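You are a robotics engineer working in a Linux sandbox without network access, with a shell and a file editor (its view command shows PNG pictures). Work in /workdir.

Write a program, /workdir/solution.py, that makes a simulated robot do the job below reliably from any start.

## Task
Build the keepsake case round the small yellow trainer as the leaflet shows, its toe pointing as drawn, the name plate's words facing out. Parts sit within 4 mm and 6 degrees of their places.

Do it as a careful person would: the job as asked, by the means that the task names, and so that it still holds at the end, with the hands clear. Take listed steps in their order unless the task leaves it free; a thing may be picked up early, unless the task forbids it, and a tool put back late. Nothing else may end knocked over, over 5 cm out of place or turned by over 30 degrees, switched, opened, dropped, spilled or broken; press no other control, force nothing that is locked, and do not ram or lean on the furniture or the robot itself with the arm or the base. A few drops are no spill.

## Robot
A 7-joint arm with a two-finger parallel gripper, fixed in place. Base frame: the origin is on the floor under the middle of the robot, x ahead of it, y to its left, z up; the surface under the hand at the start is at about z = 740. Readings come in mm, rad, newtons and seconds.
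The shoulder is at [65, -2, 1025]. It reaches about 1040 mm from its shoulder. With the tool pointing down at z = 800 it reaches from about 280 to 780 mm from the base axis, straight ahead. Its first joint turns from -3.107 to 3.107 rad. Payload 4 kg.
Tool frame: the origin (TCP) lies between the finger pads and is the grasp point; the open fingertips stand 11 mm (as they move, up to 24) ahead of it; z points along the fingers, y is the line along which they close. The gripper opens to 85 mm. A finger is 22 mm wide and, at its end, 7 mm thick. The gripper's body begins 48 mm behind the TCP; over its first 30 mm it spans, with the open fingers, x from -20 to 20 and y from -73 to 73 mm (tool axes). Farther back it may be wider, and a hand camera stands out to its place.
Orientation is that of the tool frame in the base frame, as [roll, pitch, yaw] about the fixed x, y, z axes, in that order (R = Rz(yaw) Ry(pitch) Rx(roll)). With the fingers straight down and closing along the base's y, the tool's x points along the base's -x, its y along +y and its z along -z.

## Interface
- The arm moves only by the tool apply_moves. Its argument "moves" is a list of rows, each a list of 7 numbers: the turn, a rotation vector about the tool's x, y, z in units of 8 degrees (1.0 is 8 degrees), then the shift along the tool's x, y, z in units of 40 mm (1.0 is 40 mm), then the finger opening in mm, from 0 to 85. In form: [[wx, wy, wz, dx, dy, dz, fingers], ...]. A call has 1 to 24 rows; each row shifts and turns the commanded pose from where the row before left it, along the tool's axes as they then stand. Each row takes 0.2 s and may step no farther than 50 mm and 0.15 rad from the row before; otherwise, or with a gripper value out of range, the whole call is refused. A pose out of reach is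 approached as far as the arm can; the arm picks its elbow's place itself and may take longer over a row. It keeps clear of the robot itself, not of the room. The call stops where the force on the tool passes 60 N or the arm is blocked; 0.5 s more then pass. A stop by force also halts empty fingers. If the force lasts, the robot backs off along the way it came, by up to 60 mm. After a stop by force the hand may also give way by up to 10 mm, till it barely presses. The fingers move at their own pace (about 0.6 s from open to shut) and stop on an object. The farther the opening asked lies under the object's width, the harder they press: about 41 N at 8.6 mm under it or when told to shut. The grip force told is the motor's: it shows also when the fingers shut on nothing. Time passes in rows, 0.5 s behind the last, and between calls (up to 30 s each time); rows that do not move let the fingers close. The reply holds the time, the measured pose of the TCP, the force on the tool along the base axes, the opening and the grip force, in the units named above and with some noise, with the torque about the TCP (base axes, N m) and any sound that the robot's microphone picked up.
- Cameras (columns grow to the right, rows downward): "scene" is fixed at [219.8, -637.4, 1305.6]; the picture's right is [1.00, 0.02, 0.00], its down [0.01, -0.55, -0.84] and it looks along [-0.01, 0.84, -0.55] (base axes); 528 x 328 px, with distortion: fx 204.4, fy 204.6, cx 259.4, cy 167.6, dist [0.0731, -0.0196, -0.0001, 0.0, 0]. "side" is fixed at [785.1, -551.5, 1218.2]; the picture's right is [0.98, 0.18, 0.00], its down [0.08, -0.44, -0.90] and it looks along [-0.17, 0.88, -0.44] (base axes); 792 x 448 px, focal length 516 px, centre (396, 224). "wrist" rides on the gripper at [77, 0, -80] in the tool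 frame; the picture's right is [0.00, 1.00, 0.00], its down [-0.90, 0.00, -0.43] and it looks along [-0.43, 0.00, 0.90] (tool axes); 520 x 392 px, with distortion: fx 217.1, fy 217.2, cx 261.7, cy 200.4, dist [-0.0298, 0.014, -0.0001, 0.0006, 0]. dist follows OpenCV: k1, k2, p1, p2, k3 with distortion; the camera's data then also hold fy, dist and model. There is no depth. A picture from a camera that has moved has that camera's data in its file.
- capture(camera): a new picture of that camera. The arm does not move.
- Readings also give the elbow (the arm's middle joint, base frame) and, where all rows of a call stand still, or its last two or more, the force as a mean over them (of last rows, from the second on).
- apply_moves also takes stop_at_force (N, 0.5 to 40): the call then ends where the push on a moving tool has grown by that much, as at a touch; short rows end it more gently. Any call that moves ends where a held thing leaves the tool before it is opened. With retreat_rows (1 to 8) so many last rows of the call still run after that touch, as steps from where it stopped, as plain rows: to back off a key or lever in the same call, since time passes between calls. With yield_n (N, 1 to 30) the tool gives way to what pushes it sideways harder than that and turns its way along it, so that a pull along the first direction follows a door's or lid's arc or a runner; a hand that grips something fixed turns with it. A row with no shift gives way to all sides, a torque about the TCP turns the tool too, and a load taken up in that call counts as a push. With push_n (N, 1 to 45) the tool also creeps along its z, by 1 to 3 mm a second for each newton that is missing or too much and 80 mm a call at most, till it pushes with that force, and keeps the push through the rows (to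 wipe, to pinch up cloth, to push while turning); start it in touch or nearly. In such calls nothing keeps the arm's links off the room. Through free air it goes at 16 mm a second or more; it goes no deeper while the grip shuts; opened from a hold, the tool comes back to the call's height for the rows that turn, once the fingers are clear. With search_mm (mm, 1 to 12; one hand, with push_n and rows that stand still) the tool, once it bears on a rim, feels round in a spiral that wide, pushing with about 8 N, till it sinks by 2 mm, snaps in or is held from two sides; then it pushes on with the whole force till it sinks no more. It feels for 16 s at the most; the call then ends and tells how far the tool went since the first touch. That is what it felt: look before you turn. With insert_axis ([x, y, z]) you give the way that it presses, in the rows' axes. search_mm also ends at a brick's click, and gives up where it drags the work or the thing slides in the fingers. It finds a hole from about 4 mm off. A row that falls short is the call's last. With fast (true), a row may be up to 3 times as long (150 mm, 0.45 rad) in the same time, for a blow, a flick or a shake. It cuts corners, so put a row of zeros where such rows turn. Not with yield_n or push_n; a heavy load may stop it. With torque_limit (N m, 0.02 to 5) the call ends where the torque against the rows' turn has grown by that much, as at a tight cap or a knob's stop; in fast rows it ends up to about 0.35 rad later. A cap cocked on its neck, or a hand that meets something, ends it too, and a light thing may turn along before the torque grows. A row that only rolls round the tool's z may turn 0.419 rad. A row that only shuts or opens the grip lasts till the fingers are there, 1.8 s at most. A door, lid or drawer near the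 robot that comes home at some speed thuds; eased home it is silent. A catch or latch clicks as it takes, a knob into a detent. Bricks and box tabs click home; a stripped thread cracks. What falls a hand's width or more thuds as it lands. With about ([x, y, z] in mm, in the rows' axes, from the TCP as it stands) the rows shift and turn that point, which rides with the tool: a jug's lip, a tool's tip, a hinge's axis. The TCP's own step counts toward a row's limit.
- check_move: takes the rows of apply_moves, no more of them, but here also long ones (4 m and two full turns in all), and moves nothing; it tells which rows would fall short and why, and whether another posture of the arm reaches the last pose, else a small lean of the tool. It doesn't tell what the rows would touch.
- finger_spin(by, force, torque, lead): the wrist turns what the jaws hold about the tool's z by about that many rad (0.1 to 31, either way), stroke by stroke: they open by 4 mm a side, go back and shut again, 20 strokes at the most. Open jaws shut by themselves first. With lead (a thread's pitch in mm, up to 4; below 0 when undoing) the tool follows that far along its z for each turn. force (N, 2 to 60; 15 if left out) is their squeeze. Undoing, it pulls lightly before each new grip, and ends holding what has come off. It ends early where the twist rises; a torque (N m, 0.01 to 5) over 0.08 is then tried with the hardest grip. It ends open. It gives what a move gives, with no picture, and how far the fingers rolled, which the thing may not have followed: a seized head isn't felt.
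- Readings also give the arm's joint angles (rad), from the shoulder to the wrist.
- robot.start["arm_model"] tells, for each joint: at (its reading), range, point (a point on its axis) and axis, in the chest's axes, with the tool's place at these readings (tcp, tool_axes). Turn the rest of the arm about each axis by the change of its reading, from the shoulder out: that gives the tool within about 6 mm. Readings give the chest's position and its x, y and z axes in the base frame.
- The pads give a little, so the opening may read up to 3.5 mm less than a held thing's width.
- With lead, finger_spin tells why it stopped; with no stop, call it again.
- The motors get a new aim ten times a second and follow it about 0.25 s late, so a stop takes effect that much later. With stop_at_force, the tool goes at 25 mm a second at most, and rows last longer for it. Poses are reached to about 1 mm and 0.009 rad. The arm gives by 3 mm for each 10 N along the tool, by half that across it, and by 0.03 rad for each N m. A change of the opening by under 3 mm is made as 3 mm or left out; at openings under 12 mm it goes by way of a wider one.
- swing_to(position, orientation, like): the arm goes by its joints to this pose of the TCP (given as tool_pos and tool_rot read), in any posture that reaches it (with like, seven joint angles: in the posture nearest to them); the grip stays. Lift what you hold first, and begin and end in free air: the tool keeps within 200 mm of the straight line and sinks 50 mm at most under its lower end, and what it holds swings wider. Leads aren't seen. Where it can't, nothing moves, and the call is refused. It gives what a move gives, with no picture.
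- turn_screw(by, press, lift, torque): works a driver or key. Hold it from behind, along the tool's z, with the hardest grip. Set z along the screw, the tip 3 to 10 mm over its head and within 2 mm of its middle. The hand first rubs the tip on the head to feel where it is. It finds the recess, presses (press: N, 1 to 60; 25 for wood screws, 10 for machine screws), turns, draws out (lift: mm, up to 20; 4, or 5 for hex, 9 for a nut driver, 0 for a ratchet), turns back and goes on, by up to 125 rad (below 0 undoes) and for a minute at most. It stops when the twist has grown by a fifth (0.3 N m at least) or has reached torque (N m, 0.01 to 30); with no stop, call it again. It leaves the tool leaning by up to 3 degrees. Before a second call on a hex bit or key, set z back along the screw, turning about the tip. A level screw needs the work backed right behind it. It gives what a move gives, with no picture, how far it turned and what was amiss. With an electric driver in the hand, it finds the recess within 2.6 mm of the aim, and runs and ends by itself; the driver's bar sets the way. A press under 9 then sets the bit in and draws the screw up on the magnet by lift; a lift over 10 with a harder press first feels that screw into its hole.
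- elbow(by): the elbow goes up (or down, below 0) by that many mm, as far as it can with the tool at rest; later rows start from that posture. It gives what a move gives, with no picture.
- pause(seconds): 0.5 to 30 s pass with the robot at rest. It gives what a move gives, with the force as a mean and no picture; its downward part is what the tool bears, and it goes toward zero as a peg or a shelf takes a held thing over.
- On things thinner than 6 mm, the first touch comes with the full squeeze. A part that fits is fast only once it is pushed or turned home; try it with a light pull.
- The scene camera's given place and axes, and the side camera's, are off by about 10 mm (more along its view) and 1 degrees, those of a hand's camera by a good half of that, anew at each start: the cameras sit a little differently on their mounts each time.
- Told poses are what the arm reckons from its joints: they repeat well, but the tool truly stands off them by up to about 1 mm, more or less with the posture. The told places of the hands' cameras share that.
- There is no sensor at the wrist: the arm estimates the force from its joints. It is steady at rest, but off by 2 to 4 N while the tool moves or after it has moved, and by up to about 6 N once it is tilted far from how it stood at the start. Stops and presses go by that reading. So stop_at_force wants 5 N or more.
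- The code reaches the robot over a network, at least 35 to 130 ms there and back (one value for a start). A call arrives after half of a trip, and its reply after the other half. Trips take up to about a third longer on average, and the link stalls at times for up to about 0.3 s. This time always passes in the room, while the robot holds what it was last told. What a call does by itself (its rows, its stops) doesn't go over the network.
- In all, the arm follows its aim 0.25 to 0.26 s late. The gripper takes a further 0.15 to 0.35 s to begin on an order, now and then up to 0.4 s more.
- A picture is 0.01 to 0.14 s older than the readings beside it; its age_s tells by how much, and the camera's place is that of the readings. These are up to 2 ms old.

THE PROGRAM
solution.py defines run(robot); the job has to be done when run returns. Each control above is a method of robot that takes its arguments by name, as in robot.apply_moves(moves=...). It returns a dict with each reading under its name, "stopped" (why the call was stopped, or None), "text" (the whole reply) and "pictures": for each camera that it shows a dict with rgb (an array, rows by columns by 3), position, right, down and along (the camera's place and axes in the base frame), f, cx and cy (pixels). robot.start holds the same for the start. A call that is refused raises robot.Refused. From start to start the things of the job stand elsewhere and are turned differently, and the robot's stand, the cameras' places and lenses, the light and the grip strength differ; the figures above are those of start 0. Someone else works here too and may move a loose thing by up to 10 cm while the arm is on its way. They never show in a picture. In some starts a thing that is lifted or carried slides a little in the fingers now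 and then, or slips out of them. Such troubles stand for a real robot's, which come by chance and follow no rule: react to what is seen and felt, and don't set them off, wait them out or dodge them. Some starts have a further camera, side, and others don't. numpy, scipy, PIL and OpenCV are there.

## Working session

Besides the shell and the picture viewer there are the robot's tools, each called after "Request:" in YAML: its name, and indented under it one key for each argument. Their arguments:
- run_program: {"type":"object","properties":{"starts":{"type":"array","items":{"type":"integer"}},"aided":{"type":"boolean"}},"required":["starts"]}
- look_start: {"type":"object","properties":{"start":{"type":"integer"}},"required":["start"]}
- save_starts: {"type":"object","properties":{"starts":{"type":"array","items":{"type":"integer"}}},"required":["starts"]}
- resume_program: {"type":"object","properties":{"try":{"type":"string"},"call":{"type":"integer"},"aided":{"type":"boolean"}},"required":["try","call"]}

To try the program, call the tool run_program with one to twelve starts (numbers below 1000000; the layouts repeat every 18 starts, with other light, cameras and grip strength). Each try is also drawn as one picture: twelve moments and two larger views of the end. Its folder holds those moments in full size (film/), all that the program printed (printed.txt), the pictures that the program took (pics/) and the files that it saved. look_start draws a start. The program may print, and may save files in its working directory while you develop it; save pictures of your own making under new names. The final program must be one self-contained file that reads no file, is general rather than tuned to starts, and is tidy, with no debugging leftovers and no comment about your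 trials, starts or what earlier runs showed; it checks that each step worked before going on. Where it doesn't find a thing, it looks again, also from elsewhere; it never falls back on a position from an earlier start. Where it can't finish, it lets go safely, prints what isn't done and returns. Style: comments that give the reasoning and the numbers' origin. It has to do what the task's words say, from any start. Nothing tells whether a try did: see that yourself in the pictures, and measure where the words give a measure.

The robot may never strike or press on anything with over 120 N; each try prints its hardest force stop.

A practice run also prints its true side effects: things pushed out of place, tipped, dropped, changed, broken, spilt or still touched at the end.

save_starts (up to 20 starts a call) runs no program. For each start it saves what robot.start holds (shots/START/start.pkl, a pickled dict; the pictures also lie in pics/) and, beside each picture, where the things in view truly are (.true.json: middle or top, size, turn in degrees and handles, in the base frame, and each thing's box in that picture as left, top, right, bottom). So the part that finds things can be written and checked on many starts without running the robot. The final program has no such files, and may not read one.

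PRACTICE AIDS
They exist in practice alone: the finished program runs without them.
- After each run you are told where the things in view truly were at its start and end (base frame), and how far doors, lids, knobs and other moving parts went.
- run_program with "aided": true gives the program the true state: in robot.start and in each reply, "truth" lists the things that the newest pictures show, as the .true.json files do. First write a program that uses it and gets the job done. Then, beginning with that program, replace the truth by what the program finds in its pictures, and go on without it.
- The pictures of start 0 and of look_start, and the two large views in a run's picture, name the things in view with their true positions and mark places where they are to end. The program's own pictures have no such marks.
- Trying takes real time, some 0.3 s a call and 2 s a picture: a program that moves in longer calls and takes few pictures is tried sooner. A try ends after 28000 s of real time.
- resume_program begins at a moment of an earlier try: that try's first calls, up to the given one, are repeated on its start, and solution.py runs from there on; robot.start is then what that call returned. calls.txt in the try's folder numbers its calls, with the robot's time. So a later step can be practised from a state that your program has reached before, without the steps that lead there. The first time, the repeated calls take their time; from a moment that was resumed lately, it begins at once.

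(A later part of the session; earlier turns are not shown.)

View /tmp/a.png

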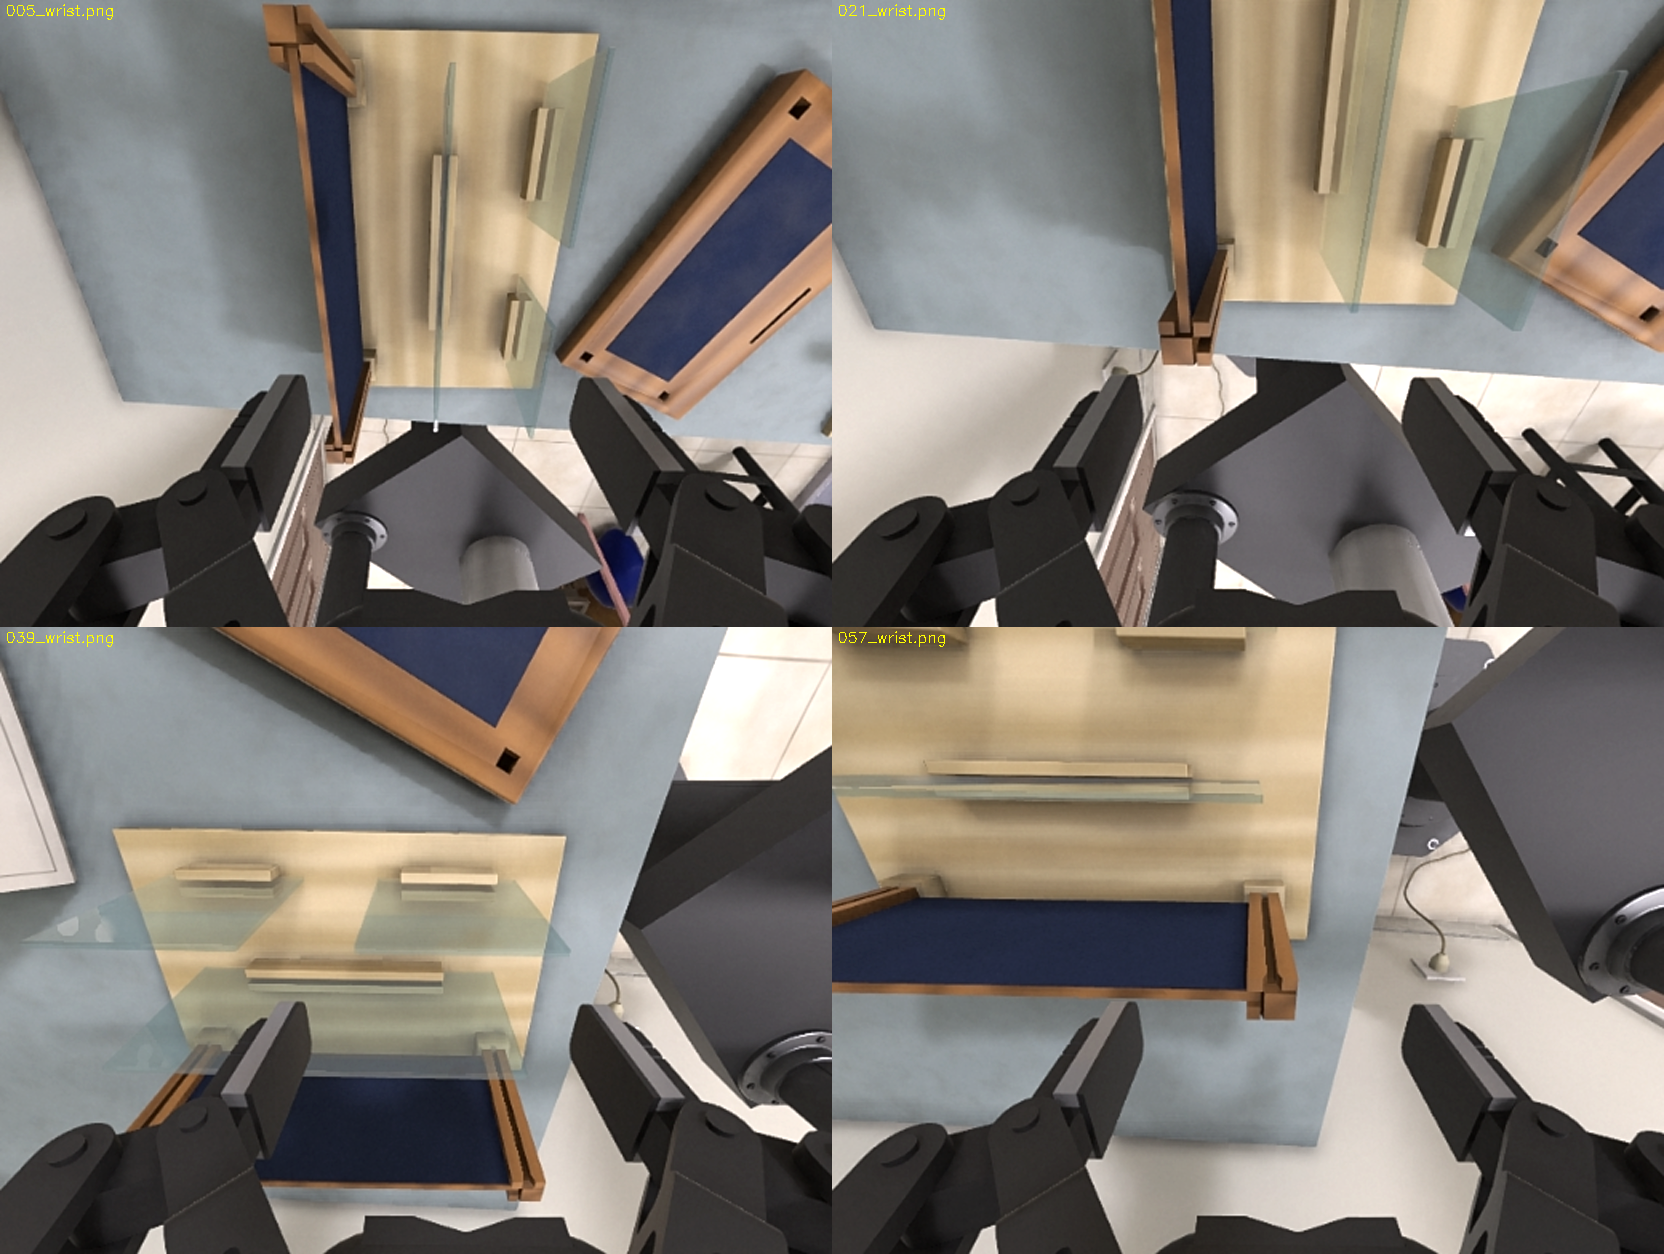

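```bash
mkdir -p /workdir/src && cd /workdir && cat > src/a_geom.py <<'E'
"""Build the keepsake case round the trainer, in the leaflet's order.

Units are mm and degrees; a pose is a 4x4 matrix in the robot's base frame.
"""
import itertools

import cv2
import numpy as np
from scipy.spatial.transform import Rotation


class Trouble(Exception):
    """A step didn't work; the text says what was seen or felt."""


# --------------------------------------------------------------------------- poses

def shift(x=0.0, y=0.0, z=0.0):
    pose = np.eye(4)
    pose[:3, 3] = x, y, z
    return pose


def turn(x=0.0, y=0.0, z=0.0):
    """The turn by a rotation vector in degrees."""
    pose = np.eye(4)
    pose[:3, :3] = cv2.Rodrigues(np.radians([x, y, z]))[0]
    return pose


def step(six):
    """A shift (mm) followed by a turn (degrees)."""
    return shift(*six[:3]) @ turn(*six[3:])


def six_of(pose):
    """The inverse of step()."""
    return np.r_[pose[:3, 3], Rotation.from_matrix(pose[:3, :3]).as_rotvec(degrees=True)]


def inv(pose):
    return np.linalg.inv(pose)


def carry(pose, points):
    return np.asarray(points, float) @ pose[:3, :3].T + pose[:3, 3]


def yaw_of(pose):
    return np.degrees(np.arctan2(pose[1, 0], pose[0, 0]))


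def wrap(angle):
    return (angle + 180.0) % 360.0 - 180.0


def pointing_down(heading, lean=0.0):
    """The tool with its camera's side (x) towards `heading`.

    A lean above 0 tips the fingers away from that side and lowers the camera.
    """
    return turn(z=heading) @ turn(x=180) @ turn(y=-lean)


# --------------------------------------------------------------------------- boxes

class Boxes:
    """Solids as boxes: middles (n, 3), axes (n, 3, 3, in columns) and half sizes (n, 3)."""

    def __init__(self, middle=(), axes=(), half=()):
        self.middle = np.reshape(middle, (-1, 3))
        self.axes = np.reshape(axes, (-1, 3, 3))
        self.half = np.reshape(half, (-1, 3))

    @staticmethod
    def of(*spans):
        """Boxes from (x0, x1, y0, y1, z0, z1)."""
        ends = np.array(spans, float).reshape(-1, 3, 2)
        return Boxes(ends.mean(2), [np.eye(3)] * len(ends), np.ptp(ends, axis=2) / 2)

    def at(self, pose):
        return Boxes(carry(pose, self.middle), pose[:3, :3] @ self.axes, self.half)

    def __add__(self, other):
        return Boxes(np.r_[self.middle, other.middle], np.r_[self.axes, other.axes],
                     np.r_[self.half, other.half])

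    def gap(self, other, far=60.0):
        """The least gap to other boxes, up to `far`, by separating axes (never too wide)."""
        apart = other.middle[None] - self.middle[:, None]
        sizes = np.linalg.norm(self.half, axis=1)[:, None] + np.linalg.norm(other.half, axis=1)
        i, j = np.nonzero(np.linalg.norm(apart, axis=2) < sizes + far)
        if not len(i):
            return far
        a, b = self.axes[i].transpose(0, 2, 1), other.axes[j].transpose(0, 2, 1)
        ways = np.concatenate([a, b, np.cross(a[:, :, None], b[:, None]).reshape(-1, 9, 3)], 1)
        length = np.linalg.norm(ways, axis=2)
        gaps = (np.abs(np.einsum('nwk,nk->nw', ways, apart[i, j]))
                - np.einsum('nwa,na->nw', np.abs(ways @ self.axes[i]), self.half[i])
                - np.einsum('nwa,na->nw', np.abs(ways @ other.axes[j]), other.half[j]))
        gaps = np.where(length > 1e-3, gaps / np.maximum(length, 1e-3), -np.inf)
        return min(far, gaps.max(1).min())

    def hide(self, eye, points, slack=0.7):
        """Which points lie behind a box, seen from `eye`; the boxes are shrunk by `slack`."""
        start = np.einsum('bk,bka->ba', eye - self.middle, self.axes)[:, None]
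        way = np.einsum('pk,bka->bpa', points - eye, self.axes)
        way = np.where(np.abs(way) < 1e-9, 1e-9, way)
        half = np.maximum(self.half - slack, 0.2)[:, None]
        one, two = (-half - start) / way, (half - start) / way
        enter, leave = np.minimum(one, two).max(2), np.maximum(one, two).min(2)
        return ((enter < leave) & (enter < 1) & (leave > 0)).any(0)


def fingertip(opening):
    """How far the tips stand ahead of the TCP: 24 mm shut and 11 mm open, along an arc."""
    return 24.0 - 13.0 * (opening / 85.0) ** 2


def hand(opening):
    """The hand in the tool frame, from its data sheet and from pictures of it."""
    tip, pad = fingertip(opening), opening / 2
    wide = max(62.0, pad + 31)
    spans = [(-20, 20, -wide, wide, -100, -48), (-42, 42, -42, 42, -350, -95),  # palm, wrist
             (-53, -28, -18, 18, -120, -80), (35, 98, -24, 24, -160, -80)]      # plug, camera
    for side in (-1, 1):
        spans += [(-11, 11, side * pad, side * (pad + 7.5), tip - 20, tip),
                  (-11, 11, side * pad, side * (pad + 14), tip - 38, tip - 20),
                  (-20, 20, side * (pad + 3), side * (pad + 31), -62, tip - 38)]
    return Boxes.of(*spans)

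E
cat > src/b_arm.py <<'E'

# --------------------------------------------------------------------------- the arm

class Arm:
    """Moves the tool, and keeps the commanded pose (`aim`) that rows are relative to."""

    # The wrist joint lies 309.5 mm behind the TCP, and the stretched arm holds it 735 mm from
    # the shoulder. The last joint ends at 3.05 rad; beyond 2.45 the arm starts to swing its elbow.
    WRIST, STRETCH, ROLL = 309.5, 728.0, 2.45

    def __init__(self, robot):
        self.robot = robot
        self.reading = robot.start
        self.aim = self.pose
        self.opening = 85.0
        model = robot.start['arm_model']
        chest = np.array(robot.start['chest axes']).T
        self.rest = np.array(model['at'])
        self.points = np.array(model['point']) @ chest.T + robot.start['chest position']
        self.axes = np.array(model['axis']) @ chest.T
        self.axes /= np.linalg.norm(self.axes, axis=1)[:, None]
        self.rest_pose = self.pose
        self.rest_pose[:3, 3] = chest @ model['tcp'] + robot.start['chest position']
        self.shoulder = np.r_[self.points[0, :2], self.points[1, 2]]

    @property
    def pose(self):
        pose = shift(*self.reading['tool_pos'])
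        pose[:3, :3] = Rotation.from_euler('xyz', self.reading['tool_rot']).as_matrix()
        return pose

    @property
    def gap(self):
        return self.reading['finger_gap']

    @property
    def force(self):
        return np.array(self.reading['wrist_force'])

    # ---- reach

    def bearing(self, point):
        return np.degrees(np.arctan2(point[1] - self.shoulder[1], point[0] - self.shoulder[0]))

    def spare_reach(self, pose):
        """How much nearer than at full stretch the wrist is to the shoulder."""
        return self.STRETCH - np.linalg.norm(carry(pose, (0, 0, -self.WRIST)) - self.shoulder)

    def roll(self, pose):
        """About where the last joint stands (degrees) with the elbow upright."""
        heading = np.degrees(np.arctan2(pose[0, 1], -pose[1, 1]))
        return wrap(heading - self.bearing(carry(pose, (0, 0, -self.WRIST))))

    def forward(self, joints):
        """The tool's pose at these joint angles, and its Jacobian (in m and rad)."""
        moved, points, axes = np.eye(4), [], []
        for point, axis, angle in zip(self.points, self.axes, joints - self.rest):
            points.append(carry(moved, point))
            axes.append(moved[:3, :3] @ axis)
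            moved = moved @ shift(*point) @ turn(*np.degrees(axis * angle)) @ shift(*-point)
        pose = moved @ self.rest_pose
        return pose, np.hstack([np.cross(axes, pose[:3, 3] - np.array(points)) / 1000, axes]).T

    def posture(self, pose):
        """Joint angles for a pose, the elbow swung aside only as far as the last joint needs."""
        roll, free, best = np.radians(self.roll(pose)), [0, 1, 3, 4, 5, 6], None
        joints = np.array([np.radians(self.bearing(pose[:3, 3])), 0.7, 0, 1.3, 0, 1.15, roll])
        for swivel in (0.0, 0.3, 0.6, 0.9):
            joints[2] = -swivel * np.sign(roll)
            for _ in range(40):
                now, jacobian = self.forward(joints)
                miss = np.r_[(pose[:3, 3] - now[:3, 3]) / 1000,
                             cv2.Rodrigues(pose[:3, :3] @ now[:3, :3].T)[0].ravel()]
                if np.abs(miss).max() < 1e-3:
                    break
                jacobian = jacobian[:, free]
                change = jacobian.T @ np.linalg.solve(jacobian @ jacobian.T + 1e-4 * np.eye(6), miss)
                joints[free] += change * min(1.0, 0.3 / np.abs(change).max())
                joints[3] = max(joints[3], 0.1)
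            if best is None or np.abs(miss).max() < 5e-3 and abs(joints[6]) < abs(best[6]):
                best = joints.copy()
            if abs(best[6]) < self.ROLL:
                break
        return best

    # ---- moves

    def swing(self, pose, joints=None):
        joints = self.posture(pose) if joints is None else joints
        try:
            self.reading = self.robot.swing_to(
                position=pose[:3, 3].tolist(), like=joints.tolist(),
                orientation=Rotation.from_matrix(pose[:3, :3]).as_euler('xyz').tolist())
        except self.robot.Refused as refusal:
            raise Trouble(f'a swing was refused ({refusal})')
        self.aim = self.pose if self.reading['stopped'] else pose
        return self.reading['stopped']

    def line(self, pose, speed=100.0, **options):
        """Go straight to a pose at `speed` mm/s; returns why the move was stopped, if it was."""
        whole = six_of(inv(self.aim) @ pose)
        # A row lasts 0.2 s. Turns count as if at an arm of 170 mm, which is 3 mm a degree.
        length = max(np.linalg.norm(whole[:3]), 3 * np.linalg.norm(whole[3:]))
        count = max(1, int(np.ceil(length / (0.2 * speed))))
        rows = [[*(whole[3:] / count / 8).tolist(),
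                 *(whole[:3] @ turn(*whole[3:] * k / count)[:3, :3] / count / 40).tolist(),
                 self.opening] for k in range(count)]
        for first in range(0, count, 24):
            self.reading = self.robot.apply_moves(moves=rows[first:first + 24], **options)
            if self.reading['stopped']:
                self.aim = self.pose
                return self.reading['stopped']
        self.aim = pose
        return None

    def fingers(self, opening):
        self.opening = float(opening)
        self.reading = self.robot.apply_moves(moves=[[0, 0, 0, 0, 0, 0, self.opening]])

    def rest_a_moment(self):
        self.reading = self.robot.pause(seconds=0.5)

E
cat > dev/exp_mech.py <<'E'

import pickle
def run(robot):
    np.set_printoptions(precision=2,suppress=True,linewidth=200)
    a=Arm(robot)
    def rep(tag,goal=None):
        r=a.reading
        print(f"{tag:14s} t={r['clock']:.1f} p",a.pose[:3,3],'err',six_of(inv(a.aim if goal is None else goal)@a.pose),'F',a.force,'gap',a.gap,r['stopped'],r.get('sound',''),'q7 %.2f q3 %.2f'%(r['joint angles'][6],r['joint angles'][2]))
    log={}
    def snap(n,cam='wrist'):
        r=robot.capture(camera=cam); r['last']=a.reading; log[n]=r
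    case=shift(444.55,227.61,760)@turn(z=21.88)
    def up(T,z): return shift(z=z-T[2,3])@T
    def job(name,src,dst,G,opening,shut,lift,entry,force=10):
        P=src@G; Q=dst@G
        a.fingers(opening)
        a.swing(up(a.aim,1000)); a.swing(up(P,1000)); a.swing(shift(z=45)@P); rep(name+' pre'); snap(name+'_pre')
        a.line(P,40,stop_at_force=10); rep('at')
        a.fingers(shut); a.rest_a_moment(); rep('grip'); snap(name+'_grip')
        a.line(shift(z=lift)@P,30); rep('lift')
        a.swing(up(P,1010)); a.swing(up(Q,1010)); a.swing(shift(z=entry+12)@Q); rep('hover')
        a.line(shift(z=entry+4)@Q,20); a.rest_a_moment(); rep('hover2'); snap(name+'_hover')
        print(a.reading['text'])
        for k in range(int((entry+8)/(3 if entry<30 else 12))+1):
            z=max(entry+4-(k+1)*(3 if entry<30 else 12),-3)
            s=a.line(shift(z=z)@Q,20,stop_at_force=force); rep('down %d'%z,Q)
            if s: print(a.reading['text']); break
        a.rest_a_moment(); rep('rest',Q); snap(name+'_in')
        a.fingers(opening); rep('open',Q)
        a.line(shift(z=50)@a.aim,40); rep('up'); snap(name+'_out')
        pickle.dump(log,open('log.pkl','wb'))
    rack=shift(280.7,400.6,0)@turn(z=48.8)
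    job('wall',shift(228,447,867)@turn(z=48.8),case@shift(0,50,102),shift(z=-12)@pointing_down(0),30,0,30,13)
    job('post1',shift(543,-5,867)@turn(z=-37),case@shift(-113,-50,102),shift(z=-10)@pointing_down(0),40,0,30,13)
    job('post2',shift(591,-41,867)@turn(z=-37),case@shift(113,-50,102)@turn(z=90),shift(z=-10)@pointing_down(0),40,0,30,13)
    shoe=shift(646,81,749)@turn(z=53)
    job('shoe',shoe,case@shift(0,0,1.5),shift(-77,0,68)@pointing_down(-90),24,0,30,15)
    job('short1',shift(286,303,849)@turn(z=48.8)@shift(y=-1.7),case@shift(-113,0,100)@turn(z=90),shift(z=-12)@pointing_down(0),20,0,30,102)
    job('short2',shift(378,408,849)@turn(z=48.8)@shift(y=-1.7),case@shift(113,0,100)@turn(z=90),shift(z=-12)@pointing_down(0),20,0,30,102)
    job('long',shift(279,402,849)@turn(z=48.8)@shift(y=-1.7),case@shift(0,-50,100),shift(z=-12)@pointing_down(0),20,0,30,102)
    job('plate',shift(535,-65,779)@turn(z=-37),case@shift(0,-76.25,22),shift(z=5)@pointing_down(-90,10),76,45,20,10)
    job('lid',shift(805,-52,785)@turn(z=11),case@shift(0,0,128),shift(z=6)@pointing_down(0,-20),40,0,30,12)
    snap('end','side'); pickle.dump(log,open('log.pkl','wb'))
E
cat src/a_geom.py src/b_arm.py dev/exp_mech.py > solution.py
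python - <<'E'
import pickle,numpy as np
np.set_printoptions(precision=2,suppress=True,linewidth=200)
import solution as S
class R: start=pickle.load(open('shots/1/start.pkl','rb'))
a=S.Arm(R); print(a.shoulder,a.points)
import time
for h in (0,90,150,175,-175,-150):
  for r in (400,600,730):
    t=time.time();T=S.shift(r,0,900)@S.pointing_down(h); q=a.posture(T); print(h,r,q,S.six_of(S.inv(T)@a.forward(q)[0]),round(a.spare_reach(T)),round(time.time()-t,3))
E
```

```text
[  60.1    0.  1024.9] [[  60.1    0.   896.5]
 [  59.7   -5.4 1024.9]
 [ 123.4  -16.3 1225.2]
 [ 184.   -15.8 1426.8]
 [ 326.2  110.4 1341. ]
 [ 400.2  172.  1296.8]
 [ 400.1  172.3 1129.4]]
0 400 [-0.    0.28 -0.    2.07  0.    0.8   0.  ] [-0.01  0.   -0.   -0.    0.    0.  ] 341 0.006
0 600 [-0.    0.67 -0.    1.38  0.    1.09  0.  ] [-0.46 -0.04 -0.06 -0.   -0.   -0.  ] 157 0.001
0 730 [-0.    1.02 -0.    0.68  0.    1.45  0.  ] [-0.27 -0.    0.05  0.    0.   -0.  ] 33 0.002
90 400 [-0.    0.28 -0.    2.07  0.    0.8   1.57] [-0.   -0.01 -0.   -0.   -0.    0.  ] 341 0.002
90 600 [-0.    0.67 -0.    1.38  0.    1.09  1.57] [ 0.04 -0.46 -0.06  0.   -0.   -0.  ] 157 0.001
90 730 [-0.    1.01 -0.    0.68  0.    1.45  1.57] [ 0.   -0.27  0.05 -0.    0.   -0.  ] 33 0.002
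150 400 [-0.48  0.34 -0.6   2.05  0.26  0.82  2.34] [ 0.02  0.    0.2   0.   -0.01  0.03] 341 0.004
150 600 [-0.33  0.75 -0.6   1.37  0.44  1.15  2.29] [ 0.21 -0.18  0.31  0.02 -0.    0.03] 157 0.003
150 730 [-0.16  1.08 -0.6   0.66  0.52  1.5   2.42] [ 0.26 -0.19  0.2   0.02 -0.    0.01] 33 0.003
175 400 [-0.69  0.43 -0.9   2.05  0.44  0.87  2.59] [-0.05 -0.03  0.26  0.02 -0.02  0.05] 341 0.005
175 600 [-0.46  0.85 -0.9   1.36  0.67  1.25  2.57] [ 0.31 -0.1   0.39  0.03  0.02  0.04] 157 0.004
175 730 [-0.22  1.13 -0.9   0.65  0.79  1.56  2.78] [ 0.31 -0.07  0.21  0.02  0.01  0.01] 33 0.004
-175 400 [ 0.69  0.36  0.9   2.09 -0.37  0.86 -2.63] [-0.06  0.07  0.22 -0.02 -0.02 -0.05] 341 0.005
-175 600 [ 0.47  0.8   0.9   1.41 -0.64  1.24 -2.57] [ 0.31  0.14  0.4  -0.03  0.02 -0.04] 157 0.004
-175 730 [ 0.24  1.09  0.9   0.7  -0.77  1.57 -2.77] [ 0.37  0.09  0.25 -0.02  0.02 -0.02] 33 0.004
-150 400 [ 0.48  0.3   0.6   2.08 -0.23  0.82 -2.35] [-0.01  0.06  0.18 -0.   -0.01 -0.03] 341 0.004
-150 600 [ 0.33  0.72  0.6   1.4  -0.42  1.15 -2.3 ] [ 0.19  0.21  0.31 -0.02 -0.   -0.03] 157 0.003
-150 730 [ 0.17  1.04  0.6   0.69 -0.51  1.5  -2.42] [ 0.29  0.21  0.22 -0.02  0.   -0.02] 33 0.004
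```

Request:
run_program:
  starts: [1]
  aided: true

```text
start 1: the program ran to its end; ended at 354 s after 260 calls; force stops 0; side effects: none; picture: runs/011_start1/film.png
truly, at the start (base frame, mm): oak case base middle [448.0, 219.0, 750.0], turned 22.0 degrees; case back wall middle [228.0, 447.0, 809.0], turned 49.0 degrees; grooved post middle [543.0, -5.0, 809.0], turned -37.0 degrees; grooved post middle [591.0, -41.0, 809.0], turned -37.0 degrees; small yellow trainer middle [646.0, 81.0, 785.0], turned 53.0 degrees; short pane middle [286.0, 303.0, 799.0], turned 49.0 degrees; short pane middle [378.0, 408.0, 799.0], turned 49.0 degrees; long pane middle [279.0, 402.0, 799.0], turned 49.0 degrees; name plate middle [535.0, -65.0, 764.0], turned -37.0 degrees; oak case lid middle [805.0, -52.0, 767.0], turned 11.0 degrees; pane rack middle [281.0, 400.0, 753.0], turned -41.0 degrees; leaflet middle [665.0, 410.0, 873.0], turned -47.0 degrees; case lid board middle [672.0, -8.0, 752.0], turned -37.0 degrees
truly, at the end (base frame, mm): oak case base middle [449.0, 219.0, 750.0], turned 22.0 degrees; case back wall middle [426.0, 275.0, 804.0], turned 22.0 degrees; grooved post middle [359.0, 140.0, 804.0], turned 21.0 degrees; grooved post middle [553.0, 262.0, 795.0], turned 112.0 degrees; small yellow trainer middle [450.0, 222.0, 797.0], turned 17.0 degrees; short pane middle [340.0, 185.0, 810.0], turned 112.0 degrees; short pane middle [567.0, 90.0, 750.0], turned -153.0 degrees; long pane middle [464.0, 181.0, 810.0], turned 21.0 degrees; name plate middle [473.0, 157.0, 767.0], turned 22.0 degrees; oak case lid middle [445.0, 228.0, 870.0], turned 22.0 degrees; leaflet middle [665.0, 410.0, 873.0], turned -47.0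 degrees; pane rack middle [281.0, 400.0, 753.0], turned -41.0 degrees; case lid board middle [672.0, -8.0, 752.0], turned -37.0 degrees
one  q7 0.38 q3 -0.03
at             t=327.9 p [804.6 -51.8 790.7] err [-0.44 -0.27  0.16  0.36 -0.   -0.11] F [ 0.4  0.  -0.8] gap 39.8 None  q7 0.39 q3 -0.04
grip           t=330.6 p [804.8 -52.5 791.6] err [-0.07  0.45 -0.66  0.34  0.11 -0.05] F [-0.2 -0.3  0.9] gap 14.0 None  q7 0.39 q3 -0.04
lift           t=332.6 p [804.8 -51.9 821.7] err [ 0.07 -0.14 -0.72  0.19 -0.   -0.11] F [-0.3 -1.7 -2.6] gap 14.0 None  q7 0.38 q3 -0.03
hover          t=340.6 p [444.2 227.6 917.7] err [-0.41 -0.12  0.17 -0.2  -0.12 -0.01] F [ 0.3 -1.5 -1.7] gap 14.0 None  q7 -0.32 q3 0.01
hover2         t=342.7 p [445.  227.8 909.5] err [ 0.29 -0.01  0.64 -0.2  -0.12 -0.01] F [-0.4 -0.9 -0.2] gap 14.0 None  q7 -0.33 q3 0.01
clock: 342.7
tool_pos: [445.0, 227.8, 909.5]
tool_rot: [3.138, -0.347, 0.382]
wrist_force: [-0.4, -0.9, -0.2]
mean force: [-0.57, -0.83, -0.39]
ft_torque: [0.11, -0.22, -0.01]
finger_gap: 14.0
finger_force: 43.1
joint angles: [0.59, 0.3, 0.012, 2.072, 0.157, 0.433, -0.33]
elbow: [166.8, 65.1, 1427.0]
chest position: [0.1, 0.0, 1024.9]
chest axes: [[1.0, 0.0, 0.0], [0.0, 1.0, 0.0], [0.0, 0.0, 1.0]]
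down 13        t=343.7 p [444.6 227.8 906.8] err [  4.49  -0.16 -11.99  -0.2   -0.12  -0.01] F [-2.  -1.2 -1.5] gap 14.0 None  q7 -0.33 q3 0.01
down 10        t=344.5 p [444.9 227.7 904.5] err [ 3.93  0.05 -9.74 -0.07  0.11  0.1 ] F [-1.  -2.  -1.7] gap 14.0 None  q7 -0.33 q3 0.01
down 7         t=345.3 p [444.9 228.  903.8] err [ 3.79 -0.23 -9.05  0.44  0.23  0.15] F [-1.7 -3.1  3.7] gap 14.0 None  q7 -0.32 q3 0.00
down 4         t=346.1 p [444.7 228.1 901.7] err [ 2.94 -0.4  -7.13  0.49  0.63  0.63] F [-2.2 -0.9  4.6] gap 14.0 None  q7 -0.33 q3 0.01
down 1         t=346.9 p [444.4 227.2 894.8] err [-0.    0.32 -0.85 -0.16 -0.12 -0.11] F [-0.4 -1.2 -1.7] gap 14.0 None  q7 -0.34 q3 0.02
down -2        t=347.8 p [445.2 227.7 894.4] err [ 0.74  0.16 -0.16 -0.28 -0.   -0.11] F [-0.5  0.5  1.8] gap 14.0 None  q7 -0.34 q3 0.02
down -3        t=348.6 p [445.  228.  894.3] err [ 0.63 -0.19 -0.09 -0.32 -0.   -0.01] F [-0.8 -1.1  4.4] gap 14.0 None  q7 -0.35 q3 0.03
rest           t=349.8 p [445.  228.  894.3] err [ 0.63 -0.19 -0.09 -0.32 -0.   -0.01] F [-0.8 -1.   4. ] gap 14.0 None  q7 -0.35 q3 0.03
open           t=351.7 p [445.  227.9 894.4] err [ 0.63 -0.1  -0.2  -0.2  -0.   -0.01] F [-0.4 -0.7 -0.3] gap 40.6 None  q7 -0.34 q3 0.02
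up             t=353.7 p [444.  227.2 941.3] err [-0.52  0.18 -0.51 -0.2  -0.   -0.01] F [-1.3  0.7  0.2] gap 40.6 None  q7 -0.30 q3 -0.00
```

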